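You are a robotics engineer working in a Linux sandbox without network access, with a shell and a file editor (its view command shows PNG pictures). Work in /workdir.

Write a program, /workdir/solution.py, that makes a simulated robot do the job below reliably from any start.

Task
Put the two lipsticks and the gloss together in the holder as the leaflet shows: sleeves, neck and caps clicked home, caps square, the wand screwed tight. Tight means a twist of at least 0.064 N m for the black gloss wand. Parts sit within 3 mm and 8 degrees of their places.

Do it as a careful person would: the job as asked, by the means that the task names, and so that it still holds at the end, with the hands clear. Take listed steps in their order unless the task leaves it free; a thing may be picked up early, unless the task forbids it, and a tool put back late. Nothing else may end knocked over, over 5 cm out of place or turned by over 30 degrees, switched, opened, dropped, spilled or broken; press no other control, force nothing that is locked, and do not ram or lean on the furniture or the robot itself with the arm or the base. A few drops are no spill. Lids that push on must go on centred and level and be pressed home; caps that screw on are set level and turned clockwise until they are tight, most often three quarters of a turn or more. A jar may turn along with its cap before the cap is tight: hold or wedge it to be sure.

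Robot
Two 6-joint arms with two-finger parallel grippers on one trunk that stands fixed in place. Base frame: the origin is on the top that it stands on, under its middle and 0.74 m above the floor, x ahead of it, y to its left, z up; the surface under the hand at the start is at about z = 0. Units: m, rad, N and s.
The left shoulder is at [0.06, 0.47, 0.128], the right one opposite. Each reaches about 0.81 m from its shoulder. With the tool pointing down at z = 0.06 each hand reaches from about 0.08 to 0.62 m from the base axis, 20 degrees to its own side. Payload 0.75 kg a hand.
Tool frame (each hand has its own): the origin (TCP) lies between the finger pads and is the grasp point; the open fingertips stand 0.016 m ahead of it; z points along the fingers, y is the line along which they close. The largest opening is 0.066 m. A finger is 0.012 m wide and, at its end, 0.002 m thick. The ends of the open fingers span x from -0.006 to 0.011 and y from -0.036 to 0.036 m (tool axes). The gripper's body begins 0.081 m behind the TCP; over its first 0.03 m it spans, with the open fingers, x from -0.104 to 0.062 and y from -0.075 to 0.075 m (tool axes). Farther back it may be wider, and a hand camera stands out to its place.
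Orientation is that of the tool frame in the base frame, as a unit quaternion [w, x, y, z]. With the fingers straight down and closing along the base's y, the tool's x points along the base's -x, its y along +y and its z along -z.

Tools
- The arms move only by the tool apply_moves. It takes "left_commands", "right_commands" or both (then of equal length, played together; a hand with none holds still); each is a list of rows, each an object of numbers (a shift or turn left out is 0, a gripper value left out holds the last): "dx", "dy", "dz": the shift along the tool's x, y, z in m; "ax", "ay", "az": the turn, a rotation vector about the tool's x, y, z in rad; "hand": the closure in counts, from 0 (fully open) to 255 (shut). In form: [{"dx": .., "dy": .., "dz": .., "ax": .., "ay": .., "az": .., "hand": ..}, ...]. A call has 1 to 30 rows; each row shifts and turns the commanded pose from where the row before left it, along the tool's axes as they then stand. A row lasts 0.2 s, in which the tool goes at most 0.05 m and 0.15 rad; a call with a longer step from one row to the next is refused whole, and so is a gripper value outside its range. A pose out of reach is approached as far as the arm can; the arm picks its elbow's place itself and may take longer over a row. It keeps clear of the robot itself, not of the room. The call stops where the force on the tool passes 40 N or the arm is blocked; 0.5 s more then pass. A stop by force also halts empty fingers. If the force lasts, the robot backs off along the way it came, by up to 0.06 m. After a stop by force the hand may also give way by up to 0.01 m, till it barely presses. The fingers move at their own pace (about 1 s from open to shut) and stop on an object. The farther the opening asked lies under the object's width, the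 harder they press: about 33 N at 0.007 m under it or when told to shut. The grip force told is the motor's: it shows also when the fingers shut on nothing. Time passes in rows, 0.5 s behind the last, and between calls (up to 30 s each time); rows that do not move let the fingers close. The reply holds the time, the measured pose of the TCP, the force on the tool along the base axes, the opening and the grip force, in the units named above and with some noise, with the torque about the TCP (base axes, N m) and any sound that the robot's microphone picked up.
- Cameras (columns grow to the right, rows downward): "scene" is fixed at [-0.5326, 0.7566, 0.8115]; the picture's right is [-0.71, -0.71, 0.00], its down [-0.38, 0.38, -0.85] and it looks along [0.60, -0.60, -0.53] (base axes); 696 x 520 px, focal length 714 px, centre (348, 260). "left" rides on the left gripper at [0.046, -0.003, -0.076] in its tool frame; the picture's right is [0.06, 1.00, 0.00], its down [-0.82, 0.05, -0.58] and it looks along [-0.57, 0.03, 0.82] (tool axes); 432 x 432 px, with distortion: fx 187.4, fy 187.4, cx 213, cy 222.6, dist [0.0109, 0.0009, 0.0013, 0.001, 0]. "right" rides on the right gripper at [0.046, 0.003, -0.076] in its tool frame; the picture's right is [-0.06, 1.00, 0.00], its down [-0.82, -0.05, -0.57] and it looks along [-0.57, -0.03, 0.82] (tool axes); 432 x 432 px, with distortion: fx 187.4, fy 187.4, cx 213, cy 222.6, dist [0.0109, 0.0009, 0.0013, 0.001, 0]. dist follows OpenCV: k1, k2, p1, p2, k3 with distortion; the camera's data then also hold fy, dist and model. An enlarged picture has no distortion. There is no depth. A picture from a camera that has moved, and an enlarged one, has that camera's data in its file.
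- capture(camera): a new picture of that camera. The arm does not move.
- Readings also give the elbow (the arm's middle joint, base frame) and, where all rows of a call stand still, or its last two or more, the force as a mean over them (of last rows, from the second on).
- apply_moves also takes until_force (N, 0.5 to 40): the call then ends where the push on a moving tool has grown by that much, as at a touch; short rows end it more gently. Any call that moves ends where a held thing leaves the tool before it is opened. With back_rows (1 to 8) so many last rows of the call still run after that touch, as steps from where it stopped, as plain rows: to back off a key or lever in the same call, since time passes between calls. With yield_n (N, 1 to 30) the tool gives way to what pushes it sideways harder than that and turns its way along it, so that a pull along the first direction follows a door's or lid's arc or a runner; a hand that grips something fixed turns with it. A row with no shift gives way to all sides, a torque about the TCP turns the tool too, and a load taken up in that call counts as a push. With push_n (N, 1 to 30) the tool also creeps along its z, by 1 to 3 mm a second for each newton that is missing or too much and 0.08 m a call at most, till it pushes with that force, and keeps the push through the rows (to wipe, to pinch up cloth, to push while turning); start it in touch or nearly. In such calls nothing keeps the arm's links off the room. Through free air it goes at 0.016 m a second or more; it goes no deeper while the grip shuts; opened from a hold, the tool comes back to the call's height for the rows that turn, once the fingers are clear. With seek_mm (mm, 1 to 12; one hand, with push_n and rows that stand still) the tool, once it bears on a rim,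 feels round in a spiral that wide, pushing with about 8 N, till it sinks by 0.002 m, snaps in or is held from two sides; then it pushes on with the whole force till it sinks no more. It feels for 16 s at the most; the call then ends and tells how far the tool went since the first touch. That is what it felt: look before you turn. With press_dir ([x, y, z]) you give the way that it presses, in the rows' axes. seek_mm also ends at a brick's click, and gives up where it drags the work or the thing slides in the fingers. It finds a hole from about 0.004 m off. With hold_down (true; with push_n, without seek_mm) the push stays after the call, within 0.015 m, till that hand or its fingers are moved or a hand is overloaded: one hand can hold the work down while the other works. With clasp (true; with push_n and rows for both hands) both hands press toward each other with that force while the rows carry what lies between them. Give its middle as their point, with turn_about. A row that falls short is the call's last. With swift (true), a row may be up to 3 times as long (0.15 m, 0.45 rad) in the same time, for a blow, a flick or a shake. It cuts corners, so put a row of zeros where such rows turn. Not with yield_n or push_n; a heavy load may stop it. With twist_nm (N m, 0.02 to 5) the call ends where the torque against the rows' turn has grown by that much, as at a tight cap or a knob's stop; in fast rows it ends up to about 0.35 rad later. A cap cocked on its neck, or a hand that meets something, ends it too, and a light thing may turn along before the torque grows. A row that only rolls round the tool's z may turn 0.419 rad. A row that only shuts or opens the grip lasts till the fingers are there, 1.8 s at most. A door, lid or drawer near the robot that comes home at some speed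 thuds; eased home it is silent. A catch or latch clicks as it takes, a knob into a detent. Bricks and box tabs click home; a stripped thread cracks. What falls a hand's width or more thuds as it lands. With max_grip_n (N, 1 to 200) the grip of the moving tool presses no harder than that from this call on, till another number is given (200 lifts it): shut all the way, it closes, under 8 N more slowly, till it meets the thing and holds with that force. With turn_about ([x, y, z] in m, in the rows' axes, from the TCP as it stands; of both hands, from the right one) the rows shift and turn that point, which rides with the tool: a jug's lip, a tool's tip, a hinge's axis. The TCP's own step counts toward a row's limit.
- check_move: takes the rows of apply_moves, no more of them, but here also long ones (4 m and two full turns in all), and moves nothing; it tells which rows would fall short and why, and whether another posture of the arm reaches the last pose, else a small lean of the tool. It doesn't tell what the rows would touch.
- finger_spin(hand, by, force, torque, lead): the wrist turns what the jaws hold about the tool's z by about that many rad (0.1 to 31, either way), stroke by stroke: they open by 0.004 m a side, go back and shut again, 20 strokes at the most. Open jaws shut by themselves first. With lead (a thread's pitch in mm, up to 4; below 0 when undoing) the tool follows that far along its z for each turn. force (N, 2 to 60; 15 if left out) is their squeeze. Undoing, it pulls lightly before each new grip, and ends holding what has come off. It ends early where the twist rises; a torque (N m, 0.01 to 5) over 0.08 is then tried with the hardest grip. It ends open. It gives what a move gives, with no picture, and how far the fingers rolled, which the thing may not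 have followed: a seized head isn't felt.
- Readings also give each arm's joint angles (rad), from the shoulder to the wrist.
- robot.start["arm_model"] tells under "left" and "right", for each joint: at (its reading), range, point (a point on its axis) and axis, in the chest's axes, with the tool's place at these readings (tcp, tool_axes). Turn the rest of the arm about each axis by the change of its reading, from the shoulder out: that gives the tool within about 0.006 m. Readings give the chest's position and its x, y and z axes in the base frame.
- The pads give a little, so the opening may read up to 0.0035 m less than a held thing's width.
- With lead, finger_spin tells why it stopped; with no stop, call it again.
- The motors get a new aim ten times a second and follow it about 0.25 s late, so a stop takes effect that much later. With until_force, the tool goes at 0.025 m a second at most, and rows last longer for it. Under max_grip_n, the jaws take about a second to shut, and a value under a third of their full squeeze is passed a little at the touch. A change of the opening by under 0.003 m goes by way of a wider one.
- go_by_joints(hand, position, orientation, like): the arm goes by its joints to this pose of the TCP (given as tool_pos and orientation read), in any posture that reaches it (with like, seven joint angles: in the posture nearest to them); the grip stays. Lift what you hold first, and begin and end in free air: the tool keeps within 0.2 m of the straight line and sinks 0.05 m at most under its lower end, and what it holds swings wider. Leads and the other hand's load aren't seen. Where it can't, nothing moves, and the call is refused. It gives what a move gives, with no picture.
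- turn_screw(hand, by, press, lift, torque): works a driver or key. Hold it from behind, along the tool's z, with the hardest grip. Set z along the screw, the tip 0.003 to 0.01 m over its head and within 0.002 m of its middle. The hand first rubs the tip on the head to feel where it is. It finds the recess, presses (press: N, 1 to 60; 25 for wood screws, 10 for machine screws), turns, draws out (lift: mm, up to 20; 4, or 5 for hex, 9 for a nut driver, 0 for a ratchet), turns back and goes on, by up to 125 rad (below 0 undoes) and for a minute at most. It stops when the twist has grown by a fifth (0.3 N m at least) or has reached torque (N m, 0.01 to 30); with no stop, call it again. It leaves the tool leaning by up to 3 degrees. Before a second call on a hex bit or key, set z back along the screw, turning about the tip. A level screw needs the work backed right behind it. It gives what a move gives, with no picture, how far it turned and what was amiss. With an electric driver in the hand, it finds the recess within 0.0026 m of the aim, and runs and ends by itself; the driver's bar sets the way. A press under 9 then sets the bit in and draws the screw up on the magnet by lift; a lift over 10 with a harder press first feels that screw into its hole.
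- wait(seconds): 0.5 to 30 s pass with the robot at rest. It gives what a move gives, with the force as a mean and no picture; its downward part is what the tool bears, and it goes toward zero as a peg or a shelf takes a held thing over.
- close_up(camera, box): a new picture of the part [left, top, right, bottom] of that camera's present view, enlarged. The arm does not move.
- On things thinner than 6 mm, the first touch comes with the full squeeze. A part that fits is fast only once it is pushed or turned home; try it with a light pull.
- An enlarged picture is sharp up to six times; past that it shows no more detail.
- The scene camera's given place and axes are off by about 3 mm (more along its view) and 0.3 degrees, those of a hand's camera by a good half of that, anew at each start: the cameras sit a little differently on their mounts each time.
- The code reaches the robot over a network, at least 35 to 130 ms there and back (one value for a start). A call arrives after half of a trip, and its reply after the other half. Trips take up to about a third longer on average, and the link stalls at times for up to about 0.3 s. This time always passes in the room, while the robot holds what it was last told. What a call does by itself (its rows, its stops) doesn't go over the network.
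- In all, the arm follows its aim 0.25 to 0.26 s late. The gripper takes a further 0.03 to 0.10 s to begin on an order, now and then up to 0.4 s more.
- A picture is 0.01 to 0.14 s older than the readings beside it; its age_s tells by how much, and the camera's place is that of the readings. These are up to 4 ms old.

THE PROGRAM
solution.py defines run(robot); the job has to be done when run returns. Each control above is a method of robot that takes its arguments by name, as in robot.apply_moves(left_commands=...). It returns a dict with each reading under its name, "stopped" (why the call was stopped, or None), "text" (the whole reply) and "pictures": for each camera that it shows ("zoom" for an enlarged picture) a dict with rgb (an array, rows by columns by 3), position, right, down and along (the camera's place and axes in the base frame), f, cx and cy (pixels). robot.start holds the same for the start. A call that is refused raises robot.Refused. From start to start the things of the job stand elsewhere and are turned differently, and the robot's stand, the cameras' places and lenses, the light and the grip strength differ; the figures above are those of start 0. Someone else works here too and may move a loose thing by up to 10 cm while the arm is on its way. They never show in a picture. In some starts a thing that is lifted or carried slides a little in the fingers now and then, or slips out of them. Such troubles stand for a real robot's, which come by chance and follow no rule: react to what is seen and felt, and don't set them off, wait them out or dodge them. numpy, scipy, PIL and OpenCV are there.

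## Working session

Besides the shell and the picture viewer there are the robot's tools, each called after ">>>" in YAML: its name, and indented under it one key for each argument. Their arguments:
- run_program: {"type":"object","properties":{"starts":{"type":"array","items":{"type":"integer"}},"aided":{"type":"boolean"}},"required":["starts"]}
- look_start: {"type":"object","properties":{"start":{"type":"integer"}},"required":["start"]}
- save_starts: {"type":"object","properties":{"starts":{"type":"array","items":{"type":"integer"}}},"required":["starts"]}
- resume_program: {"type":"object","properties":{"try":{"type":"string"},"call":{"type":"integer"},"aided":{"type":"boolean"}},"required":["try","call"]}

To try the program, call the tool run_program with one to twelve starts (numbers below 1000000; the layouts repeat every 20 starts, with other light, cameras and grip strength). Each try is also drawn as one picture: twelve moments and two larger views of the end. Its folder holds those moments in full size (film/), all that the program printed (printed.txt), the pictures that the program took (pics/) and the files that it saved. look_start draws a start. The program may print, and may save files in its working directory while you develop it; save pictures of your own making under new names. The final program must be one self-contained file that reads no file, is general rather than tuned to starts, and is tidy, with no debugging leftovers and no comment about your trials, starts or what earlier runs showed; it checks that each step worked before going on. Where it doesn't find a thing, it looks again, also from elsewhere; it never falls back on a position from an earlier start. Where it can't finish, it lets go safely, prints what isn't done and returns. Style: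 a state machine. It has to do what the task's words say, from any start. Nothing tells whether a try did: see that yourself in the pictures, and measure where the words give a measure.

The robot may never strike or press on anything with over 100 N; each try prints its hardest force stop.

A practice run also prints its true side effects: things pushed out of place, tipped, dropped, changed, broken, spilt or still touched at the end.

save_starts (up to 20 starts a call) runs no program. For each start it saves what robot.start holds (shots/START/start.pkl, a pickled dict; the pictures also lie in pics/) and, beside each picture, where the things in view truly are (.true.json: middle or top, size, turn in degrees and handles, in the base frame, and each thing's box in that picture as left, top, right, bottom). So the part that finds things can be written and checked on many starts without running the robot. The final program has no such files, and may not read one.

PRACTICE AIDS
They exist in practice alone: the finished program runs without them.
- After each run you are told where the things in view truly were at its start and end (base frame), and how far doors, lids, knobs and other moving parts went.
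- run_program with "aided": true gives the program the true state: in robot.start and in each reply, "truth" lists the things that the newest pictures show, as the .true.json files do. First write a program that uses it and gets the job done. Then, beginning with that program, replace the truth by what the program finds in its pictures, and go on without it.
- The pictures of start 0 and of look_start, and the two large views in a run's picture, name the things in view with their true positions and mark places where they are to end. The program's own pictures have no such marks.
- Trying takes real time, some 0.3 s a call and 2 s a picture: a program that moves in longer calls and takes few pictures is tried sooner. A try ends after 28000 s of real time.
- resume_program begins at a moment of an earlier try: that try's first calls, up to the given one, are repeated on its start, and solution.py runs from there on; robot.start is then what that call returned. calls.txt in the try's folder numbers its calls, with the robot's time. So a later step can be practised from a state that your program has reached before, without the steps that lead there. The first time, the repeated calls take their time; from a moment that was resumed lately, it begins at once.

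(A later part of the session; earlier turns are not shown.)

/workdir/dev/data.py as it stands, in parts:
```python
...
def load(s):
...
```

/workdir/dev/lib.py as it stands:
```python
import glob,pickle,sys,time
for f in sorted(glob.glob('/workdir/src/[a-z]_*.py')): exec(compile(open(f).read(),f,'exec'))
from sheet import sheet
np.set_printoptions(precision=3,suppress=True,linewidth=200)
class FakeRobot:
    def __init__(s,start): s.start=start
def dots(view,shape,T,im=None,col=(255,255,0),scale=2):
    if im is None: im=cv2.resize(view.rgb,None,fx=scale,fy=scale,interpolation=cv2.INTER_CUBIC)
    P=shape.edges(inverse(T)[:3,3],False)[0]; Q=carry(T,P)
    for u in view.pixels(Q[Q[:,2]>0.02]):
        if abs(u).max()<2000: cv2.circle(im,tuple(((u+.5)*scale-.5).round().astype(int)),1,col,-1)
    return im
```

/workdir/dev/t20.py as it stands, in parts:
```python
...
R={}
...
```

```bash
cd /workdir; cat src/h_planning.py; cat dev/trace.py dev/replay.py
```

```text
# ---------------------------------------------------------------------------- planning

PAD = np.array([3.6, 0, 13]) * MM
GRIP_HEIGHTS = {CASE: (18, 15, 12), TUBE: (55, 45, 33, 20), SLEEVE: (41, 34, 24, 14), BULLET: (25.5, 22, 16, 10),
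                CAP: (40, 36, 25, 14), NECK: (18.5, 10), WAND: (73, 71)}  # mm: from the top end, then from the side
END_TILTS = np.arange(-30, 31, 10) * DEG
SIDE_TILTS = np.outer((1, -1), (35, 45, 55, 65, 75, 90, 105, 115, 125, 135, 145)).ravel() * DEG
HEADINGS = np.arange(0, 360, 15) * DEG
FINGER_GAPS = {6 * MM: 0, 3 * MM: 0.5}  # room beside a part, and what speaks against it
DETOUR = 4  # the cost of putting a part down on the way
HOVER = 18 * MM
TRAVEL_LEVEL = 90 * MM
SCREW_HEIGHT, SCREW_BITE = 90 * MM, 1.5 * MM  # the TCP on the wand, and the wand's axis from it toward the pads' middle
BODY_SLABS = [  # two opposite corners of each, in mm
    ((-30, -75, -68), (33, 75, -68)), ((-30, -75, -95), (33, 75, -95)), ((33, -22, -68), (62, 22, -84)),
    ((-45, -24, -100), (-103, 24, -93)), ((-112, -24, -110), (-95, 24, -150)), ((62, -22, -111), (30, 22, -140)),
    ((-32, -32, -170), (32, 32, -170)), ((-32, -32, -220), (32, 32, -220))]


def outline_points(corners, step):
    """Points along a closed polygon, at most that far apart."""
    return np.vstack([np.linspace(a, b, int(np.linalg.norm(b - a) / step) + 1, endpoint=False)
                      for a, b in zip(corners, np.roll(corners, 1, 0))])


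def hand_points(opening, step=9 * MM):
    """Points all over the hand, in the tool frame."""
    finger = np.vstack([outline_points(finger_section(back, opening), step * (1 + back / 60))
                        for back in (0, 5, 11, 19, 29, 42, 58, 74)])
    body = [outline_points(np.array([a, (a[0], b[1], a[2]), b, (b[0], a[1], b[2])]) * MM, 2 * step) for a, b in BODY_SLABS]
    return np.vstack([finger, finger * (1, -1, 1), *body])


HAND_HULL = hand_points(20 * MM, step=1)


def hand_bodies(arm):
    """The corners of an arm's two fingers and of its gripper's body."""
    finger = np.vstack([finger_section(back, arm.opening) for back in (0, 52, 74)])
    return [carry(arm.tool, points) for points in (finger, finger * (1, -1, 1), HAND_HULL[HAND_HULL[:, 2] < -60 * MM])]


def hold_at(height, tilt, shift=0.0):
    """A part's pose in the tool frame when the pads have it at that height on its axis."""
    R = tool_axes(0, tilt)
    return inverse(pose((shift, 0, height) - R @ PAD, R))


def holds(solid):
    """The ways to hold a solid, each after what speaks against it."""
    end, *sides = np.array(GRIP_HEIGHTS[solid]) * MM
    found = [(0.0, hold_at(end, tilt)) for tilt in END_TILTS]
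    bites = {5 * MM: 0.2, (-2 if solid.square else 2.5) * MM: 1.0}
    for (k, height), tilt, bite in itertools.product(enumerate(sides), SIDE_TILTS, bites):
        centred = 3 * MM * abs(np.sin(tilt)) + 5 * MM * abs(np.cos(tilt))
        found.append((0.2 * k + bites[bite], hold_at(height, tilt, np.sign(tilt) * (bite - centred))))
    return found


def held_width(solid, hold):
    height = carry(inverse(hold), PAD)[2]
    bottoms, tops, widths = solid.sections.T
    return widths[(bottoms < height + 2.5 * MM) & (tops > height - 2.5 * MM)].max(initial=widths.min())


def grips(arm, solid, hold):
    """Whether the width between the pads is that of the solid, held so."""
    return -3.5 * MM < arm.opening - held_width(solid, hold) < MM


def unspun(hold):
    """The hold with the part turned about its axis till its y lies along the tool's."""
    return hold @ pose(R=about_z(np.arctan2(-hold[1, 0], hold[1, 1])))


def spun_like(solid, T, model):
    """The pose turned about the solid's axis toward the model, as far as the solid's symmetry allows."""
    M = T[:3, :3].T @ model[:3, :3]
    spin = np.arctan2(M[1, 0] - M[0, 1], M[0, 0] + M[1, 1])
    return T @ pose(R=about_z(spin - solid.square * wrapped(spin, np.pi / 2)))


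def squared(solid, hold):
    """The hold once the pads have centred the part and laid it flat between them."""
    pinch = carry(inverse(hold), PAD)[2] * UP
    axis = unit(hold[:3, 2] * (1, 0, 1))
    flat = pose(R=np.stack([np.cross((0, 1, 0), axis), (0, 1, 0), axis], 1))
    R = spun_like(solid, flat, hold)[:3, :3]
    return pose(carry(hold, pinch) * (1, 0, 1) - R @ pinch, R)


def backed_off(tools, rise):
    """Poses that much higher, reached without moving along the line on which the fingers close."""
    way = UP - tools[..., 2:3, 1] * tools[..., :3, 1]
    return pose(tools[..., :3, 3] + np.asarray(rise)[..., None] * way / np.maximum(way[..., 2:], 0.3), tools[..., :3, :3])


def strain(arm, tools):
    """What each pose asks of the arm; infinite beyond its joints' ranges, under the table and by the other arm."""
    q = arm.linkage.joints(tools)
    room = np.minimum(q - JOINT_LOW, JOINT_HIGH - q)
    cost = (np.clip(1 - room / 0.3, 0, None) ** 2).sum(1) + 0.4 * q[:, 3] ** 2 + 0.03 * q[:, 5] ** 2
    cost += sum(DETOUR * np.exp(-((q - failed) ** 2).sum(1) / 0.3) for failed in arm.failures)
    lowest = (tools[:, 2, :3] @ HAND_HULL.T).min(1) + tools[:, 2, 3]
    across = -arm.side * (tools[:, 1, 3:] - tools[:, 1, 2:3] * (0, HAND_LENGTH))
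    return np.where((room.min(1) > 0.08) & (lowest > 0) & (across.max(1) < 0.2), cost, np.inf)


@dataclass
class Move:
    """A pose at which a hand closes, opens or looks."""
    cost: float = np.inf
    arm: Arm = None
    tool: np.ndarray = None
    opening: float = FULL_OPENING
    rise: float = 0.0  # how far above it the hand arrives

    @property
    def hover(self):
        return backed_off(self.tool, self.rise)


class Choice:
    """Poses that would serve one purpose, with what they cost before the things around them are counted."""

    def __init__(self, arm, tools, costs, opening, rises=0.0):
        self.arm, self.tools, self.opening = arm, tools, opening
        self.rises = np.broadcast_to(rises, len(tools))
        self.costs = costs + strain(arm, tools)
        usable = np.isfinite(self.costs)
        self.costs[usable] += 0.5 * strain(arm, backed_off(tools[usable], self.rises[usable]))
        self.least = self.costs.min()

    def best(self, scene, limit=np.inf, skip=None):
        points = hand_points(self.opening)
        wanted = np.clip(4.8 * MM - 0.11 * points[:, 2], 0, 12 * MM)
        order, move = np.argsort(self.costs), Move()
        for batch in np.array_split(order, len(order) // 24 + 1):
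            batch = batch[self.costs[batch] < min(limit, move.cost)]
            if not len(batch):
                break
            room = np.min([scene.clearance(carry_each(backed_off(self.tools[batch], rise), points), skip) / wanted
                           for rise in (0, HOVER)], (0, 2))
            elbows, wrists, _, _ = self.arm.linkage.links(self.arm.linkage.joints(self.tools[batch]))
            room = np.minimum(room, (post_clearance(np.linspace(elbows, wrists, 12)).min(0) - 20 * MM) / (15 * MM))
            costs = np.where(room > 0.15, self.costs[batch] + 4 * np.clip(1 - room, 0, None) ** 2, np.inf)
            if costs.min() < move.cost:
                k = batch[costs.argmin()]
                move = Move(costs.min(), self.arm, self.tools[k], self.opening, self.rises[k])
        return move


def cheapest(moves):
    return min(moves, key=lambda move: move.cost, default=Move())


class Planner:
    """Finds how one part gets nearer to its seat: straight in, or stood up or laid down on a free spot first."""

    def __init__(self, scene, arms, part):
        self.scene, self.arms, self.part = scene, arms, part
        self.yaws = np.arange(0, 360, 90 if part.solid.square else 10) * DEG
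        self.seats = scene.seat(part) @ pose(R=about_z(self.yaws))
        self.stops, self.stop_costs = self.stopovers()

    def free_spots(self):
        """The roomiest level place in each patch of the work area, and its room."""
        x, y = np.meshgrid(np.arange(-20, 12) * 0.01, np.arange(-36, 36) * 0.01, indexing="ij")
        places = carry(self.scene.calibration.board, np.stack([x, y, 0 * x], -1))
        places = places.reshape(4, 8, 8, 9, 3).transpose(0, 2, 1, 3, 4).reshape(32, 72, 3)
        places[..., 2] = self.scene.floor(places)
        reach = self.part.solid.length / 2 + 8 * MM
        level = np.ptp(self.scene.floor(places[:, :, None] + reach * compass(8)), axis=2) < MM
        room = level * self.scene.clearance(places + 12 * MM * UP, self.part, floor=False)
        best = np.arange(32), room.argmax(1)
        roomy = room[best] > reach + 10 * MM
        return places[best][roomy], room[best][roomy]

    def stopovers(self):
        """The poses in which the part can be left on the way, and what the rest of the way then costs."""
        solid = self.part.solid
        spots, room = self.free_spots()
        drawbacks = 2 * (25 * MM / room) ** 2 + (np.linalg.norm(spots - self.seats[0, :3, 3], axis=1) / 0.3) ** 2
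        end = hold_at(GRIP_HEIGHTS[solid][0] * MM, 0)
        stops, costs = [], []
        for tilt in (0, 90 * DEG, -90 * DEG)[solid is WAND:]:
            turns = np.tile(about_z(HEADINGS) @ about_y(tilt), (len(spots), 1, 1))
            poses = self.scene.rested(solid, pose(np.repeat(spots, len(HEADINGS), 0) - turns @ solid.middle, turns))
            if tilt:
                grips = [pose(R=about_z(yaw)) @ inverse(hold_at(GRIP_HEIGHTS[solid][1] * MM, lean * DEG))
                         for yaw in (0, np.pi) for lean in (55, -35)]
                onward = DETOUR + np.min([strain(arm, poses @ grip) for arm in self.arms for grip in grips], 0).clip(0, DETOUR)
            else:
                onward = np.min([Choice(arm, self.seats @ inverse(end), 0, 0, self.seat_rise).least
                                 + strain(arm, backed_off(poses @ pose(R=about_z(yaw)) @ inverse(end), 2 * HOVER))
                                 for arm in self.arms for yaw in np.arange(4) * np.pi / 2], 0).clip(0, 1.5 * DETOUR)
            stops.append(poses)
            costs.append(DETOUR + onward + np.repeat(drawbacks, len(HEADINGS)))
        return np.vstack(stops), np.concatenate(costs)

    @property
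    def seat_rise(self):
        return self.part.depth + HOVER * 2 / 3

    def placings(self, arm, hold):
        """The choice of seating a part that is held so, and that of putting it down."""
        opening = held_width(self.part.solid, hold) + 8 * MM
        grip = inverse(unspun(hold))
        lean = np.arccos(np.clip(-hold[2, 2], -1, 1))
        spare = carry(grip, finger_section(0, 0))[:, 2].min() - self.part.sunk
        cost = (lean / (20 * DEG)) ** 2 if spare > (MM if self.part.solid in CLICKING else -3.5 * MM) else np.inf
        tools = self.seats @ grip
        hidden = tools[:, 1, 0] ** 2  # the waiting hand looks along y, and should see a swing between the pads
        return (Choice(arm, tools, cost + 0.4 * hidden, opening, self.seat_rise),
                Choice(arm, self.stops @ grip, self.stop_costs, opening, HOVER))

    def pickings(self, arm, hold, cost):
        """The choices of closing on the part where it lies so as to hold it so."""
        solid = self.part.solid
        top = self.part.hull[:, 2].max()
        for (gap, tightness), skew in itertools.product(FINGER_GAPS.items(), (0, 12, 24) if solid.square else (0,)):
            yaws = np.r_[self.yaws + skew * DEG, self.yaws - skew * DEG] if skew else self.yaws
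            tools = self.part.pose @ pose(R=about_z(yaws)) @ inverse(hold)
            opening = held_width(solid, hold) * (np.cos(skew * DEG) + np.sin(skew * DEG)) + 2 * gap
            tips = carry_each(tools, np.vstack([finger_section(0, opening) * (1, side, 1) for side in (1, -1)]))
            costs = cost + tightness + (skew / 12) ** 2 + 4 * tools[:, 2, 1] ** 2
            yield Choice(arm, tools, costs, opening, top + HOVER - tips[..., 2].min(1))

    def pick(self):
        """The grasp that begins the cheapest way on."""
        options = []
        for arm, (cost, hold) in itertools.product(self.arms, holds(self.part.solid)):
            pickings = [choice for choice in self.pickings(arm, hold, cost) if np.isfinite(choice.least)]
            if pickings:
                placings = self.placings(arm, hold)
                options.append((min(c.least for c in pickings), min(c.least for c in placings), pickings, placings))
        best, lowest = Move(), np.inf
        for pick_bound, place_bound, pickings, placings in sorted(options, key=lambda option: option[0] + option[1]):
            if pick_bound + place_bound >= lowest:
                break
            move = cheapest(choice.best(self.scene, lowest - place_bound) for choice in pickings)
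            if move.cost + place_bound < lowest:
                onward = cheapest(choice.best(self.scene, lowest - move.cost, self.part) for choice in placings)
                if move.cost + onward.cost < lowest:
                    best, lowest = move, move.cost + onward.cost
        return best

    def place(self, arm, hold, reluctance):
        """Where to take a part that is held so, and whether that is its seat."""
        seating, stop = (choice.best(self.scene, skip=self.part) for choice in self.placings(arm, hold))
        seating.cost += reluctance
        return cheapest((seating, stop)), seating.cost < stop.cost


def screwing_grasp(scene, arms, part):
    """A grasp from straight above, with the wrist's axis near the seat's and room for the wrist to roll."""
    tools = pose(carry(scene.seat(part), SCREW_HEIGHT * UP), tool_axes(HEADINGS)) @ pose((-SCREW_BITE, 0, 0))
    return cheapest(Choice(arm, tools, (arm.linkage.sense * arm.linkage.joints(tools)[:, 5] + 0.6) ** 2,
                           part.solid.width + 24 * MM, 2 * HOVER).best(scene) for arm in arms)


def viewpoint(scene, arms, part, side):
    """A pose from which a hand's camera sees a part from near and from about that side."""
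    heading, tilt, reach = (a.ravel() for a in np.meshgrid(HEADINGS, np.arange(-40, 61, 10) * DEG, (0.12, 0.15, 0.19)))
    turns = tool_axes(heading, tilt)
    sight = -turns[:, :, 2]
    rays = part.middle + sight[:, None] * np.arange(0.015, 0.12, 0.005)[:, None]
    costs = (np.arccos(np.clip(sight @ side, -1, 1)) / (25 * DEG)) ** 2 + reach / 0.04
    costs += 4 * (scene.clearance(rays, part).min(1) < 3 * MM)
    return cheapest(Choice(arm, pose(part.middle + reach[:, None] * sight - turns @ arm.mount[:3, 3], turns),
                           costs, arm.opening).best(scene) for arm in arms)


def stretch(scene, arm, start, end, points):
    """Joint readings from start to end, raised at the shoulder till the points pass clear; and the least room."""
    raising = np.array([0, -1.0, 0, 0, 0, 0])
    lifts = np.arange(0, 0.7, 0.035)
    straight = np.linspace(start, end, int(np.abs((end - start) * (3, 3, 2, 1, 1, 0.7)).max() / 0.15) + 2)
    tools = arm.linkage.tool(straight[:, None] + lifts[:, None] * raising + arm.offsets)
    swept = carry_each(tools.reshape(-1, 4, 4), points)
    room = np.minimum(scene.clearance(swept) - 15 * MM, swept[..., 2] - TRAVEL_LEVEL).min(1).reshape(len(straight), -1)
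    needed = ndimage.maximum_filter1d(np.minimum(room, 0).argmax(1), 3)
    needed = np.minimum(np.maximum.accumulate(needed), np.maximum.accumulate(needed[::-1])[::-1])
    return straight + lifts[needed, None] * raising, room[np.arange(len(straight)), needed].min()


def route(scene, arm, goal, load=()):
    """Joint readings that take the hand and its load up, across and down to a pose."""
    points = np.vstack([hand_points(arm.opening, 30 * MM), np.reshape(load, (-1, 3))])
    end, ready = arm.joints(goal), arm.joints(pose((0.27, 0.4 * arm.linkage.shoulder[1], 0.16), tool_axes(0)))
    across, room = stretch(scene, arm, arm.q, end, points)
    if room < -8 * MM:
        legs, rooms = zip(stretch(scene, arm, arm.q, ready, points), stretch(scene, arm, ready, end, points))
        across = np.vstack(legs) if min(rooms) > room else across
    return [*arm.eased([arm.q, across[0]]), *arm.eased(across), *arm.eased([across[-1], end])]


# ---- dev harness
import pickle, time, traceback, sys
np.set_printoptions(precision=1, suppress=True, linewidth=220)
CALL_LIMIT, TIME_LIMIT = 900, 1400
class Abort(Exception): pass
class Tap:
    def __init__(s, robot):
        s.robot, s.start, s.Refused, s.calls, s.truth, s.fresh = robot, robot.start, robot.Refused, [], {}, set()
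        s.note(robot.start); s.t = 0
    def note(s, r):
        if r.get("truth"):
            s.fresh = {t["name"] for t in r["truth"]}
            for t in r["truth"]: s.truth[t["name"]] = t
    def __getattr__(s, name):
        def call(**kw):
            if len(s.calls) > CALL_LIMIT or s.t > TIME_LIMIT: raise Abort()
            try: r = getattr(s.robot, name)(**kw)
            except s.Refused as e:
                s.calls.append((name, kw, str(e))); log("   REFUSED", name, e); raise
            s.note(r); s.t = r.get("time_s", s.t)
            s.calls.append((name, kw, dict(r, pictures={k: dict(p, rgb=None) for k, p in (r.get("pictures") or {}).items()})))
            if r.get("stopped") or r.get("heard"): log("   #%d" % len(s.calls), name, "stopped:", r.get("stopped"), "heard:", r.get("heard"))
            return r
        return call
LOGF = []
def log(*a):
    if not LOGF: LOGF.append(open("trace.txt", "w"))
    print(*a, file=LOGF[0], flush=True)
def truth_of(job, part):
    tap = job.robot
    ts = [t for n, t in tap.truth.items() if all(w in n for w in part.name.split())]
    b = tap.truth.get("green work board")
    if not ts or not b: return None
    M = job.calibration.board @ inverse(flat_pose(*b["centre"][:2], (b["yaw"] + 90) * DEG))
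    return dict(ts[0], centre=carry(M, ts[0]["centre"]), fresh=ts[0]["name"] in tap.fresh)
def versus(job, part, T):
    if T is None: s = "NONE"
    else:
        c = carry(T, part.solid.length / 2 * UP); s = f"{c / MM} tilt {np.arccos(np.clip(T[2, 2], -1, 1)) / DEG:.0f}"
    t = truth_of(job, part)
    if t:
        s += f" | true tilt {t['tilt']}" + ("" if t["fresh"] else " (old)")
        if T is None: s += f" at {t['centre'] / MM}"
        else:
            d = (c - t["centre"]) / MM; s += f" err {d}" + (" <<<" if np.linalg.norm(d) > 2.5 and t["fresh"] else "")
            if part.solid.square and t["tilt"] < 10: s += f" yaw err {wrapped(np.arctan2(T[1, 0], T[0, 0]) - t['yaw'] * DEG, np.pi / 2) / DEG:.0f} true {wrapped(t['yaw'], 90)}"
    return s
def descr(m):
    if m is None or m.arm is None: return "NO MOVE"
    R = m.tool[:3, :3]; hd = np.arctan2(-R[0, 1], R[1, 1]); tilt = np.arcsin(np.clip(R[:, 2] @ about_z(hd)[:, 0], -1, 1))
    return f"{m.arm.name} c{m.cost:.1f} pad {carry(m.tool, PAD) / MM} hd {hd / DEG:.0f} tilt {tilt / DEG:.0f} roll {np.arcsin(R[2, 1]) / DEG:.0f} op {m.opening / MM:.0f}"
def hdiff(a, b): return f"d{(a[:3, 3] - b[:3, 3]) / MM} r{turn_vector(a[:3, :3] @ b[:3, :3].T) / DEG}"
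JOB = []; LAST = {}; MARGIN = {}
def reply(): return [c[2] for c in JOB[0].robot.calls[-5:] if isinstance(c[2], dict) and "left_ft_force" in c[2]][-1]
def brief(job):
    out = []
    for n in ("gloss wand", "wiper neck"):
        p = [p for p in job.scene.parts if p.name == n][0]; t = truth_of(job, p)
        if t: out.append(f"{n[-4:]} {(t['centre'] - carry(job.scene.seat(p), p.solid.length / 2 * UP)) / MM} t{t['tilt']} y{t['yaw']}"); LAST[n] = t["yaw"]
    return " ".join(out) + (" diff %d" % ((LAST["gloss wand"] - LAST["wiper neck"]) % 360) if len(out) == 2 and None not in (LAST["gloss wand"], LAST["wiper neck"]) else "")
SNAPS = []
def snapshot(job, state):
    cal, m = job.calibration, job.move
    return dict(call=len(job.robot.calls), state=state, x=cal.x.copy(), P=cal.covariance.copy(), greens={k: [np.median(g, 0)] * 50 if g else [] for k, g in cal.greens.items()},
                leaflet=job.scene.leaflet, clutter=job.scene.clutter, parts={p.name: (p.pose, p.rival, p.socket, p.certainty) for p in job.scene.parts}, todo=[p.name for p in job.todo],
                arms={a.name: (a.q.copy(), a.aim.copy(), a.trim.copy(), a.opening, list(a.failures)) for a in job.arms}, arm=job.arm.name,
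                move=(m.cost, m.arm and m.arm.name, None if m.tool is None else m.tool.copy(), m.opening, m.rise), sounds=list(job.sounds), board=job.robot.truth.get("green work board"),
                plain={k: v for k, v in vars(job).items() if v is None or isinstance(v, (int, float, np.ndarray))}, visits={k.__name__: v for k, v in job.visits.items()})
def restore(job, S):
    cal = job.calibration; cal.x, cal.covariance, cal.greens = S["x"], S["P"], S["greens"]; job.scene.leaflet, job.scene.clutter = S["leaflet"], (S["clutter"][0], S["clutter"][1].astype(float))
    for p in job.scene.parts: p.pose, p.rival, p.socket, p.certainty = (*S["parts"][p.name], 0)[:4]
    job.todo = [p for p in job.scene.parts if p.name in S["todo"]]; arms = {a.name: a for a in job.arms}
    for a in job.arms: a.q, a.aim, a.trim, a.opening, a.failures = S["arms"][a.name]
    job.arm = arms[S["arm"]]; job.move = Move(S["move"][0], arms.get(S["move"][1]), *S["move"][2:]); job.sounds[:] = S["sounds"]; vars(job).update(S["plain"])
    if S["board"]: job.robot.truth["green work board"] = S["board"]
    return getattr(job, S["state"])
BLOB = None
def wrap_state(name):
    f = getattr(Job, name)
    def g(job):
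        part = job.todo[0] if job.todo else None; t0 = time.process_time(); old = job.hold
        log(f"[{len(job.robot.calls)} t{job.robot.t:.0f}] {name} {part.name if part else ''}")
        SNAPS.append(snapshot(job, name))
        nxt = f(job)
        if name == "survey":
            for p in job.todo: log("    ", p.name, versus(job, p, p.pose), "margin %.0f" % MARGIN.get(p.name, 0), "rival" * (p.rival is not None), "socket" * (p.socket is not None))
            log("     leaflet", (inverse(job.calibration.board) @ job.scene.leaflet)[:3, 3] / MM, "board", job.calibration.x[:6] * 1000, "cpu %.0f" % (time.process_time() - t0))
        if name == "choose" and nxt == job.approach: log("     pick", descr(job.move), "cpu %.0f" % (time.process_time() - t0))
        if name == "inspect": log("    ", versus(job, part, part.pose), "margin %.0f" % MARGIN.get(part.name, 0))
        if name == "grasp": log("     width %.1f" % (job.arm.opening / MM))
        if name == "bring" and job.hold is not None:
            log("     to", descr(job.move), "| hold", hdiff(job.hold, old))
            log("     held", versus(job, part, job.arm.tool @ job.hold))
        if name in ("check", "screw") and part.solid is WAND: log("     thread", brief(job))
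        return nxt
    g.__name__ = name
    setattr(Job, name, g)
for _n in "orient survey choose inspect approach grasp bring set_down insert feed press lift_off check screw advance withdraw recover finish".split():
    if hasattr(Job, _n): wrap_state(_n)
DUMPS = []
def pack(v): return dict(png=cv2.imencode(".png", v.rgb)[1], focal=v.focal, centre=v.centre, pose=v.pose.copy(), cast=v.cast, hidden=cv2.imencode(".png", v.hidden)[1], agreement=getattr(v, "agreement", None))
def dump(kind, part, views, **more):
    job = JOB[0]
    DUMPS.append(dict(kind=kind, call=len(job.robot.calls), name=part.name, views=[pack(v) for v in views], truth=truth_of(job, part), x=job.calibration.x.copy(), arm=job.arm.name, opening=job.arm.opening,
                      others={p.name: p.pose for p in job.scene.others(part)}, state=sys._getframe(2).f_code.co_name, **more))
_climb = climb
def climb(*a):
    r = _climb(*a); LAST["score"] = r[0]; return r
_ways = ways_round
def ways_round(scene, part, T, views):
    o, sc = _ways(scene, part, T, views); b = sc.argmax(); same = o[:, :3, 2] @ T[:3, 2] >= 0.7
    MARGIN[part.name] = sc[b] - sc[o[:, :3, 2] @ o[b, :3, 2] < 0.7].max()
    if sys._getframe(1).f_code.co_name == "reversed_in": log("     this way by %.0f" % (sc[same].max() - sc[~same].max()))
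    return o, sc
_refind = refind
def refind(scene, part, views):
    dump("refind", part, views, pose=part.pose, socket=part.socket)
    before = part.middle; ok = _refind(scene, part, views)
    log("     refind", ok, "score %.2f" % LAST["score"], "shift", (part.middle - before) / MM, versus(JOB[0], part, part.pose), "agree", *[np.round(np.array(v.agreement) * 100).astype(int) for v in views])
    return ok
_seen_hold = seen_hold
def seen_hold(part, hold, arm, views):
    dump("hold", part, views, hold=hold, tool=arm.tool)
    return _seen_hold(part, hold, arm, views)
_feel = Arm.feel_for_hole
def feel(arm, way):
    job = JOB[0]; t = job.robot.t; _feel(arm, way)
    log("     seek %+d %.0f s" % (way[2], job.robot.t - t), (arm.tool @ job.hold - job.move.tool @ job.hold)[:3, 3] / MM, [l for l in reply()["text"].split("\n") if not l.startswith(("left_", "right_", "chest", "time_s", "stopped")) and ":" in l and "truth" not in l][:4])
Arm.feel_for_hole = feel
_follow = Arm.follow
def follow(arm, path, learn=True):
    _follow(arm, path, learn)
    caller = sys._getframe(1); who = caller.f_code.co_name
    if who == "lower":
        job = JOB[0]; goal = job.move.tool
        log("         level %.1f" % (caller.f_locals["level"] / MM), (arm.tool @ job.hold - goal @ job.hold)[:3, 3] / MM, reply()[arm.name + "_ft_force"])
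    elif who == "draw_out":
        log("         out %.1f" % (caller.f_locals["level"] / MM), (arm.tool - caller.f_locals["start"])[:3, 3] / MM, reply()[arm.name + "_ft_force"])
    elif who in ("settle", "move", "travel"):
        goal = caller.f_locals["goal"]
        log("       ", who, len(path), (carry(arm.tool, PAD) - carry(goal, PAD)) / MM, turn_vector(arm.tool[:3, :3] @ goal[:3, :3].T) / DEG)
Arm.follow = follow
_press = Arm.press
def press(arm, point, force):
    _press(arm, point, force); job = JOB[0]
    log("         press", (arm.tool @ job.hold - job.move.tool @ job.hold)[:3, 3] / MM, reply()[arm.name + "_ft_force"])
Arm.press = press
_stroke = Job.stroke
def stroke(job, **limit):
    r = _stroke(job, **limit); log("       stroke", job.strokes, limit, r, (job.arm.tool - job.move.tool)[:3, 3] / MM)
    return r
Job.stroke = stroke
def run(robot):
    tap = Tap(robot)
    if BLOB:
        import base64, zlib
        B = pickle.loads(zlib.decompress(base64.b64decode(BLOB))); tap.start = B["start"]
    job = Job(tap); JOB.append(job)
    if BLOB: job.orient = lambda: restore(job, B["snap"])
    try: job.run()
    except Abort:
        log("ABORT"); print("abort")
    except Exception:
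        log(traceback.format_exc()); print(traceback.format_exc()[-700:])
    for p in job.scene.parts:
        t = truth_of(job, p)
        if t: log("END", p.name, (t["centre"] - carry(job.scene.seat(p), p.solid.length / 2 * UP)) / MM, t["tilt"], t["yaw"])
    log("calls", len(tap.calls), "cpu", time.process_time())
    pickle.dump(DUMPS, open("dumps.pkl", "wb")); pickle.dump(SNAPS, open("snaps.pkl", "wb"))
    if type(robot).__name__ != "Replay": pickle.dump(dict(start=robot.start, calls=tap.calls), open("calls.pkl", "wb"))
# replays a try's calls offline (only as far as the program makes the same kinds of call)
from lib import *
import os
class Replay:
    class Refused(Exception): pass
    def __init__(s,run):
        s.dir=glob.glob(f'/workdir/runs/{run[:3]}_start{run[4:]}')[0]; C=pickle.load(open(s.dir+'/calls.pkl','rb')); s.start,s.calls,s.k=C['start'],C['calls'],0
        s.pics=sorted(glob.glob(s.dir+'/pics/*_zoom.png')); s.truth={t['name']:t for t in s.start.get('truth',[])}
    def __getattr__(s,name):
        def call(**kw):
            while s.calls[s.k][0]!=name: s.k+=1
            r=s.calls[s.k][2]; s.k+=1
            for t in r.get('truth') or []: s.truth[t['name']]=t
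            if name=='close_up':
                n=sum(c[0]=='close_up' for c in s.calls[:s.k])-1
                r=dict(r,pictures=dict(zoom=dict(r['pictures']['zoom'],rgb=cv2.imread(s.pics[n])[...,::-1].copy())))
            return r
        return call
def surveyed(run):
    job=Job(Replay(run)); job.orient(); job.visits[job.survey]+=1; job.survey(); return job
```

```bash
cd /workdir; grep -H "leaflet" runs/04[23]_*/trace.txt | cut -c1-170; python3 - <<'E'
import pickle,glob,numpy as np
for r in sorted(glob.glob('runs/04[23]_*')):
    C=pickle.load(open(r+'/calls.pkl','rb'))
    T={}
    for t in C['start']['truth']: T[t['name']]=t
    for c in C['calls'][:60]:
        if isinstance(c[2],dict):
            for t in c[2].get('truth') or []: T.setdefault(t['name'],t)
    b=T['green work board']; l=[t for n,t in T.items() if 'leaflet' in n]
    a=np.radians(b['yaw']+90); R=np.array([[np.cos(a),np.sin(a)],[-np.sin(a),np.cos(a)]])
    for t in l: print(r,t['name'],(R@(np.array(t['centre'][:2])-b['centre'][:2])*1000).round(),t['size'],t['yaw']-b['yaw'])
E
```

```text
runs/042_start403/trace.txt:     leaflet [169.   -0.1   0. ] board [309.2  -8.1   3.7 299.3  -8.    4.2] cpu 70
runs/042_start403/trace.txt:     leaflet [169.   0.   0.] board [309.6  -8.1   3.4 299.7  -8.    4. ] cpu 31
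runs/042_start404/trace.txt:     leaflet [170.3  -3.2   0. ] board [297.4 -59.9   5.  287.6 -60.    5.8] cpu 71
runs/042_start405/trace.txt:     leaflet [168.8  -0.    0. ] board [304.7 -11.8  -1.6 294.8 -11.8  -1.6] cpu 75
runs/042_start414/trace.txt:     leaflet [169.3  38.7   0. ] board [350.9  -9.1   5.6 341.1  -9.1   5.6] cpu 62
runs/042_start415/trace.txt:     leaflet [169.  -0.   0.] board [298.5  -9.3   6.4 288.7  -9.3   6.6] cpu 71
runs/042_start415/trace.txt:     leaflet [169.1  -0.1   0. ] board [298.4  -9.3   6.3 288.6  -9.4   6.5] cpu 50
runs/042_start415/trace.txt:     leaflet [169.   0.   0.] board [298.3  -9.3   6.3 288.6  -9.4   6.6] cpu 51
runs/042_start415/trace.txt:     leaflet [169.  -0.   0.] board [298.4  -9.3   6.4 288.6  -9.4   6.7] cpu 43
runs/042_start415/trace.txt:     leaflet [169.  -0.   0.] board [298.4  -9.3   6.4 288.6  -9.4   6.7] cpu 41
runs/042_start415/trace.txt:     leaflet [169.  -0.   0.] board [298.4  -9.3   6.4 288.6  -9.4   6.7] cpu 44
runs/042_start415/trace.txt:     leaflet [169.  -0.   0.] board [298.4  -9.3   6.5 288.6  -9.4   6.7] cpu 46
runs/042_start415/trace.txt:     leaflet [169.  -0.   0.] board [298.4  -9.3   6.4 288.6  -9.4   6.7] cpu 40
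runs/042_start415/trace.txt:     leaflet [169.   -0.1   0. ] board [298.3  -9.3   6.4 288.6  -9.4   6.8] cpu 47
runs/042_start415/trace.txt:     leaflet [168.9  -0.1   0. ] board [298.4  -9.3   6.4 288.6  -9.4   6.8] cpu 49
runs/042_start415/trace.txt:     leaflet [169.   -0.1   0. ] board [298.4  -9.4   6.4 288.6  -9.4   6.7] cpu 49
runs/042_start418/trace.txt:     leaflet [139.8 -11.4   0. ] board [297.2 -13.5  -7.7 287.3 -13.5  -7.6] cpu 70
runs/043_start419/trace.txt:     leaflet [161.  -14.5   0. ] board [352.9 -13.2  -5.9 343.1 -13.2  -5.8] cpu 57
runs/043_start421/trace.txt:     leaflet [168.9  -0.    0. ] board [299.2 -61.6  -4.7 289.4 -61.5  -4.7] cpu 61
runs/043_start426/trace.txt:     leaflet [140.5  15.5   0. ] board [302.9 -10.5  -3.7 293.1 -10.5  -3.6] cpu 63
runs/043_start426/trace.txt:     leaflet [151.   59.9   0. ] board [303.4 -10.2  -3.4 293.6 -10.2  -3.7] cpu 22
runs/043_start426/trace.txt:     leaflet [ 150.1 -140.3    0. ] board [303.4 -10.1  -3.3 293.6 -10.   -3.6] cpu 25
runs/043_start426/trace.txt:     leaflet [138.5 174.9   0. ] board [303.4 -10.   -3.2 293.6 -10.   -3.6] cpu 25
runs/043_start426/trace.txt:     leaflet [175.9 -54.8   0. ] board [303.3  -9.9  -3.1 293.5  -9.9  -3.6] cpu 53
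runs/043_start426/trace.txt:     leaflet [106.9 163.2   0. ] board [303.3  -9.8  -3.1 293.5  -9.8  -3.5] cpu 27
runs/043_start426/trace.txt:     leaflet [ 132.9 -103.8    0. ] board [303.2  -9.8  -3.1 293.5  -9.8  -3.6] cpu 42
runs/043_start427/trace.txt:     leaflet [147.2  -5.6   0. ] board [295.  -11.8  -2.5 285.1 -11.7  -2.1] cpu 63
runs/043_start427/trace.txt:     leaflet [147.2  -5.7   0. ] board [295.1 -12.   -2.6 285.2 -11.9  -2.3] cpu 20
runs/043_start432/trace.txt:     leaflet [147.4 -30.7   0. ] board [301.8  -9.2   1.3 292.   -9.2   1.8] cpu 61
runs/043_start435/trace.txt:     leaflet [169.1  -0.    0. ] board [298.4  -9.5   6.7 288.6  -9.5   6.8] cpu 61
runs/042_start403 lip set leaflet [265.   0.] [0.42, 0.193, 0.265] 0.0
runs/042_start404 lip set leaflet [266.  -4.] [0.42, 0.193, 0.265] 0.0
runs/042_start405 lip set leaflet [265.   0.] [0.42, 0.193, 0.265] 0.0
runs/042_start414 lip set leaflet [265.  40.] [0.42, 0.193, 0.265] 1.0
runs/042_start415 lip set leaflet [265.   0.] [0.42, 0.193, 0.265] 0.0
runs/042_start418 lip set leaflet [236. -10.] [0.42, 0.193, 0.265] 1.0
runs/043_start419 lip set leaflet [257. -15.] [0.42, 0.193, 0.265] 0.0
runs/043_start421 lip set leaflet [265.   0.] [0.42, 0.193, 0.265] 0.0
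runs/043_start426 lip set leaflet [236.  17.] [0.42, 0.193, 0.265] 1.0
runs/043_start427 lip set leaflet [243.  -1.] [0.42, 0.193, 0.265] 2.0
runs/043_start432 lip set leaflet [243. -35.] [0.42, 0.193, 0.265] -3.0
runs/043_start435 lip set leaflet [265.   0.] [0.42, 0.193, 0.265] 0.0
```

```bash
cd /workdir; grep -n -E "^\[|stopped|refind|pick|  to " runs/043_start426/trace.txt | sed -n '100,200p' | cut -c1-220
```

```text
280:[282 t390] advance garnet cap
281:[282 t390] choose petal cap
282:     pick left c0.0 pad [112.  191.7  40.4] hd -75 tilt 0 roll -0 op 34 cpu 2
283:[282 t390] approach petal cap
286:     refind True score 0.66 shift [ 0.7 -1.2 -0.4] [112.7 190.6  25.6] tilt 0 | true tilt 0 err [ 0.5 -0.9 -0.4] yaw err 1 true 15.0 agree [  0   0 100]
288:[288 t404] grasp petal cap
295:[294 t411] bring petal cap
297:     to left c0.1 pad [294.5 -10.1  81.9] hd -0 tilt 2 roll -0 op 30 | hold d[ 2.8  0.  -0.7] r[-0.1  2.5  0. ]
299:[298 t416] insert petal cap
318:   #317 apply_moves stopped: None heard: snap
320:[317 t433] press petal cap
321:[317 t433] check petal cap
323:     refind True score 0.78 shift [0.1 0.5 0.4] [293.7  -9.6  67.9] tilt 1 | true tilt 0 err [ 0.3  0.5 -0.1] yaw err -0 true 0.0 agree [ 0 84 76] [80 94  0]
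324:[323 t437] advance petal cap
325:[323 t437] choose wiper neck
326:     pick right c3.4 pad [ 456.8 -217.1   11.8] hd 112 tilt 60 roll -8 op 24 cpu 0
327:[323 t437] approach wiper neck
330:     refind False score 0.21 shift [-0.   8.5  1.2] [ 457.3 -208.6    9.7] tilt 105 | true tilt 105 err [-0.5  8.   1.7] <<< agree [0 0 0]
331:[330 t450] survey wiper neck
346:[377 t517] choose wiper neck
347:[377 t517] inspect wiper neck
350:     refind True score 0.48 shift [ 2.2 -4.8  0.4] [ 459.9 -221.5    9.2] tilt 105 | true tilt 105 err [ 2.2 -4.7  1.2] <<< agree [0 0 0]
352:[384 t552] choose wiper neck
353:     pick right c0.6 pad [ 457.2 -215.8    8.9] hd -62 tilt -40 roll -2 op 30 cpu 1
354:[384 t552] approach wiper neck
356:     refind True score 0.45 shift [-0.4  1.4  1.4] [ 457.3 -215.4   10.2] tilt 105 | true tilt 105 err [-0.4  1.4  2.2] <<< agree [ 0  0 91]
358:[388 t560] grasp wiper neck
363:[392 t566] bring wiper neck
364:   #393 apply_moves stopped: None heard: pop
365:   #394 apply_moves stopped: None heard: snap
367:     to right c7.8 pad [203.  -10.2  12.5] hd 30 tilt 65 roll -0 op 26 | hold d[-4.9  0.  -1.4] r[-0.   0.3  0. ]
369:[397 t574] set_down wiper neck
372:   #400 apply_moves stopped: stopped in row 1 (right hand): the force on the tool passed its limit at 42 N (the readings are from after the stop); the commanded pose is now the measured one heard: pop
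373:[400 t578] recover wiper neck
380:[407 t585] bring wiper neck
381:   #408 apply_moves stopped: None heard: snap
383:     to right c8.4 pad [141.7 -65.4   9. ] hd 75 tilt -24 roll -0 op 20 | hold d[ 0.5 -0.  -0.4] r[-0.   0.2  0. ]
385:[411 t592] set_down wiper neck
386:   #412 apply_moves stopped: stopped in row 4 (right hand): the force on the tool passed its limit at 42 N (the readings are from after the stop); the commanded pose is now the measured one heard: None
387:[412 t595] recover wiper neck
394:[419 t601] bring wiper neck
395:   #420 apply_moves stopped: stopped in row 17 (right hand): the force on the tool passed its limit at 40 N (the readings are from after the stop); the commanded pose is now the measured one heard: None
396:[420 t606] recover wiper neck
399:   #424 apply_moves stopped: None heard: snap
404:[427 t612] bring wiper neck
405:   #429 apply_moves stopped: stopped in row 7 (right hand): the force on the tool passed its limit at 40 N (the readings are from after the stop); the commanded pose is now the measured one heard: None
406:[429 t622] recover wiper neck
410:   #435 apply_moves stopped: stopped in row 3 (right hand): the force on the tool changed by as much as was asked; the commanded pose now lies on the row's line, as far along as the tool got heard: None
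412:[435 t640] bring wiper neck
413:   #437 apply_moves stopped: stopped in row 12 (right hand): the force on the tool passed its limit at 40 N (the readings are from after the stop); the commanded pose is now the measured one heard: pop
414:[437 t650] recover wiper neck
415:   #438 wait stopped: None heard: snap
422:[444 t656] bring wiper neck
424:     to right c9.2 pad [ 105.6 -264.7    9. ] hd 120 tilt -24 roll -0 op 20 | hold d[ 4.  -0.   4.2] r[ -0.  -15.2   0. ]
426:[448 t662] bring wiper neck
428:     to right c5.6 pad [ 102.8 -129.7    9.7] hd -150 tilt 52 roll 0 op 26 | hold d[-0.6 -0.  -0.3] r[ 0.   1.3 -0.1]
430:[453 t671] set_down wiper neck
431:   #454 apply_moves stopped: stopped in row 6 (right hand): the force on the tool passed its limit at 40 N (the readings are from after the stop); the commanded pose is now the measured one heard: None
432:[454 t675] recover wiper neck
436:   #460 apply_moves stopped: stopped in row 3 (right hand): the force on the tool changed by as much as was asked; the commanded pose now lies on the row's line, as far along as the tool got heard: None
438:[460 t692] bring wiper neck
439:   #462 apply_moves stopped: stopped in row 26 (right hand): the force on the tool passed its limit at 40 N (the readings are from after the stop); the commanded pose is now the measured one heard: None
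440:[462 t705] recover wiper neck
447:[469 t712] bring wiper neck
449:     to right c6.5 pad [ 103.6 -259.8   10.8] hd -15 tilt 51 roll 0 op 26 | hold d[1.3 0.  0.1] r[ 0.  -0.4 -0. ]
451:[473 t716] set_down wiper neck
456:[479 t723] choose wiper neck
457:     pick right c0.0 pad [ 102.6 -259.5   18.5] hd 83 tilt 0 roll -0 op 24 cpu 1
458:[479 t723] approach wiper neck
460:     refind True score 0.12 shift [ 6.5 -1.9 -0.6] [ 109.1 -261.4   10.4] tilt 0 | true tilt 105 err [-2.6  0.2  2.4] <<< agree [  0   0 100]
462:[484 t734] grasp wiper neck
466:[487 t738] withdraw wiper neck
468:[490 t741] choose wiper neck
469:     pick right c0.2 pad [ 109.1 -261.4   17.9] hd 155 tilt 0 roll -0 op 24 cpu 0
470:[490 t741] approach wiper neck
472:     refind True score 0.19 shift [ 3.1 -2.5  1.7] [ 112.1 -263.8   12.2] tilt 0 | true tilt 105 err [ 0.5 -0.3  4.2] <<< agree [  0   0 100]
474:[493 t746] grasp wiper neck
478:[496 t751] withdraw wiper neck
480:[499 t754] choose wiper neck
481:     pick right c0.2 pad [ 112.1 -263.8   19.7] hd 9 tilt 0 roll -0 op 24 cpu 0
482:[499 t754] approach wiper neck
484:     refind False score 0.30 shift [-9.5  2.3 -1.7] [ 102.6 -261.5   10.5] tilt 0 | true tilt 105 err [-9.   1.1  2.5] <<< agree [  0   0 100]
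485:[503 t762] survey wiper neck
500:[548 t821] choose wiper neck
501:[548 t821] survey wiper neck
516:[592 t894] choose wiper neck
517:[592 t894] survey wiper neck
540:[669 t1005] choose wiper neck
541:[669 t1005] survey wiper neck
556:[713 t1095] choose wiper neck
557:[713 t1095] survey wiper neck
580:[790 t1208] choose wiper neck
581:[790 t1208] inspect wiper neck
583:     refind False score 0.06 shift [ 8.6  0.7 -0.9] [687.1 115.3  10.6] tilt 134 | true tilt 105 err [576.7 377.5   2.6] <<< agree [0 0 0]
585:[793 t1244] survey wiper neck
594:   #826 apply_moves stopped: stopped in row 11 (right hand): the force on the tool passed its limit at 40 N (the readings are from after the stop); the commanded pose is now the measured one heard: None
595:[826 t1294] recover wiper neck
597:[829 t1298] choose wiper neck
598:[829 t1298] inspect wiper neck
600:   #833 apply_moves stopped: stopped in row 18 (left hand): the force on the tool passed its limit at 40 N (the readings are from after the stop); the commanded pose is now the measured one heard: None
601:[833 t1314] recover wiper neck
```

```bash
cd /workdir; python3 - <<'E'
import pickle,glob,numpy as np
C=pickle.load(open('runs/043_start426/calls.pkl','rb'))
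last=None
for k,c in enumerate(C['calls'][:420]):
    if isinstance(c[2],dict):
        for t in c[2].get('truth') or []:
            if 'leaflet' in t['name']:
                s=(tuple(t['centre']),t['yaw'],t.get('tilt'))
                if s!=last: print(k+1,c[0],s)
                last=s
for k in range(326,336):
    c=C['calls'][k]; r=c[2]
    print(k+1,c[0],{a:(len(b) if isinstance(b,list) else b) for a,b in c[1].items()}, r.get('right_tool_pos'), r.get('right_ft_force'), r.get('right_elbow'), r.get('right_joint angles'))
E
ls runs/043_start426 runs/043_start426/film | head -40
```

```text
1 apply_moves ((0.536, 0.007, 0.133), -89.0, 0)
332 apply_moves ((0.325, 0.045, 0.1), -89.0, 88)
382 apply_moves ((0.343, 0.061, 0.092), -84.0, 92)
393 apply_moves ((0.366, 0.037, 0.119), -114.0, 124)
394 apply_moves ((0.291, 0.07, 0.123), -100.0, 162)
395 close_up ((0.282, 0.085, 0.115), -92.0, 160)
396 close_up ((0.281, 0.086, 0.115), -92.0, 160)
398 apply_moves ((0.279, 0.092, 0.113), -90.0, 159)
399 apply_moves ((0.279, 0.092, 0.112), -90.0, 159)
401 wait ((0.271, 0.093, 0.107), -89.0, 159)
402 apply_moves ((0.266, 0.092, 0.103), -90.0, 158)
403 apply_moves ((0.265, 0.092, 0.103), -90.0, 158)
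404 apply_moves ((0.258, 0.092, 0.098), -92.0, 155)
405 apply_moves ((0.256, 0.092, 0.097), -92.0, 154)
406 apply_moves ((0.252, 0.091, 0.096), -93.0, 153)
407 apply_moves ((0.244, 0.091, 0.091), -93.0, 150)
408 apply_moves ((0.202, 0.047, 0.094), -61.0, 147)
412 apply_moves ((0.202, 0.048, 0.094), -61.0, 147)
413 wait ((0.202, 0.048, 0.093), -61.0, 147)
414 apply_moves ((0.203, 0.049, 0.093), -61.0, 146)
415 apply_moves ((0.205, 0.049, 0.092), -62.0, 144)
416 apply_moves ((0.206, 0.051, 0.092), -62.0, 142)
417 apply_moves ((0.206, 0.051, 0.091), -62.0, 140)
418 apply_moves ((0.207, 0.053, 0.091), -62.0, 138)
419 apply_moves ((0.208, 0.054, 0.091), -62.0, 136)
420 apply_moves ((0.203, 0.056, 0.091), -62.0, 144)
327 apply_moves {'right_commands': 1, 'max_grip_n': 200} [0.4276, -0.4492, 0.1944] [1.9, 0.4, -1.3] [0.1375, -0.4715, 0.423] [-0.033, 0.07, 0.0, 1.607, 0.168, 1.525, -1.878]
328 apply_moves {'right_commands': 12} [0.4543, -0.2295, 0.0499] [-3.3, -1.5, 2.5] [0.2771, -0.4334, 0.3367] [0.168, 0.614, 0.0, 1.637, 1.07, 1.353, -2.339]
329 close_up {'camera': 'right', 'box': 4} None None None None
330 close_up {'camera': 'right', 'box': 4} None None None None
331 apply_moves {'right_commands': 1, 'max_grip_n': 200} [0.4539, -0.2296, 0.0489] [-3.1, -0.5, 0.2] [0.2789, -0.4333, 0.3401] [0.169, 0.616, 0.0, 1.637, 1.07, 1.353, -2.339]
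332 apply_moves {'right_commands': 30} [0.2539, -0.1724, 0.1725] [6.8, 7.7, 0.4] [0.1071, -0.4135, 0.4256] [0.897, 0.049, 0.0, 1.71, 0.173, 1.463, 0.286]
333 apply_moves {'right_commands': 11} [0.2181, -0.1842, 0.2324] [4.7, 8.2, 2.7] [0.066, -0.456, 0.4344] [1.15, -0.147, 0.0, 1.73, -0.14, 1.506, 1.203]
334 close_up {'camera': 'right', 'box': 4} None None None None
335 close_up {'camera': 'right', 'box': 4} None None None None
336 close_up {'camera': 'right', 'box': 4} None None None None
runs/043_start426:
calls.pkl
calls.txt
dumps.pkl
film
film.png
pics
printed.txt
snaps.pkl
solution.py
trace.txt

runs/043_start426/film:
00_0s.png
01_44s.png
02_112s.png
03_157s.png
04_225s.png
05_319s.png
06_397s.png
07_573s.png
08_786s.png
09_1041s.png
10_1155s.png
11_1356s.png
```

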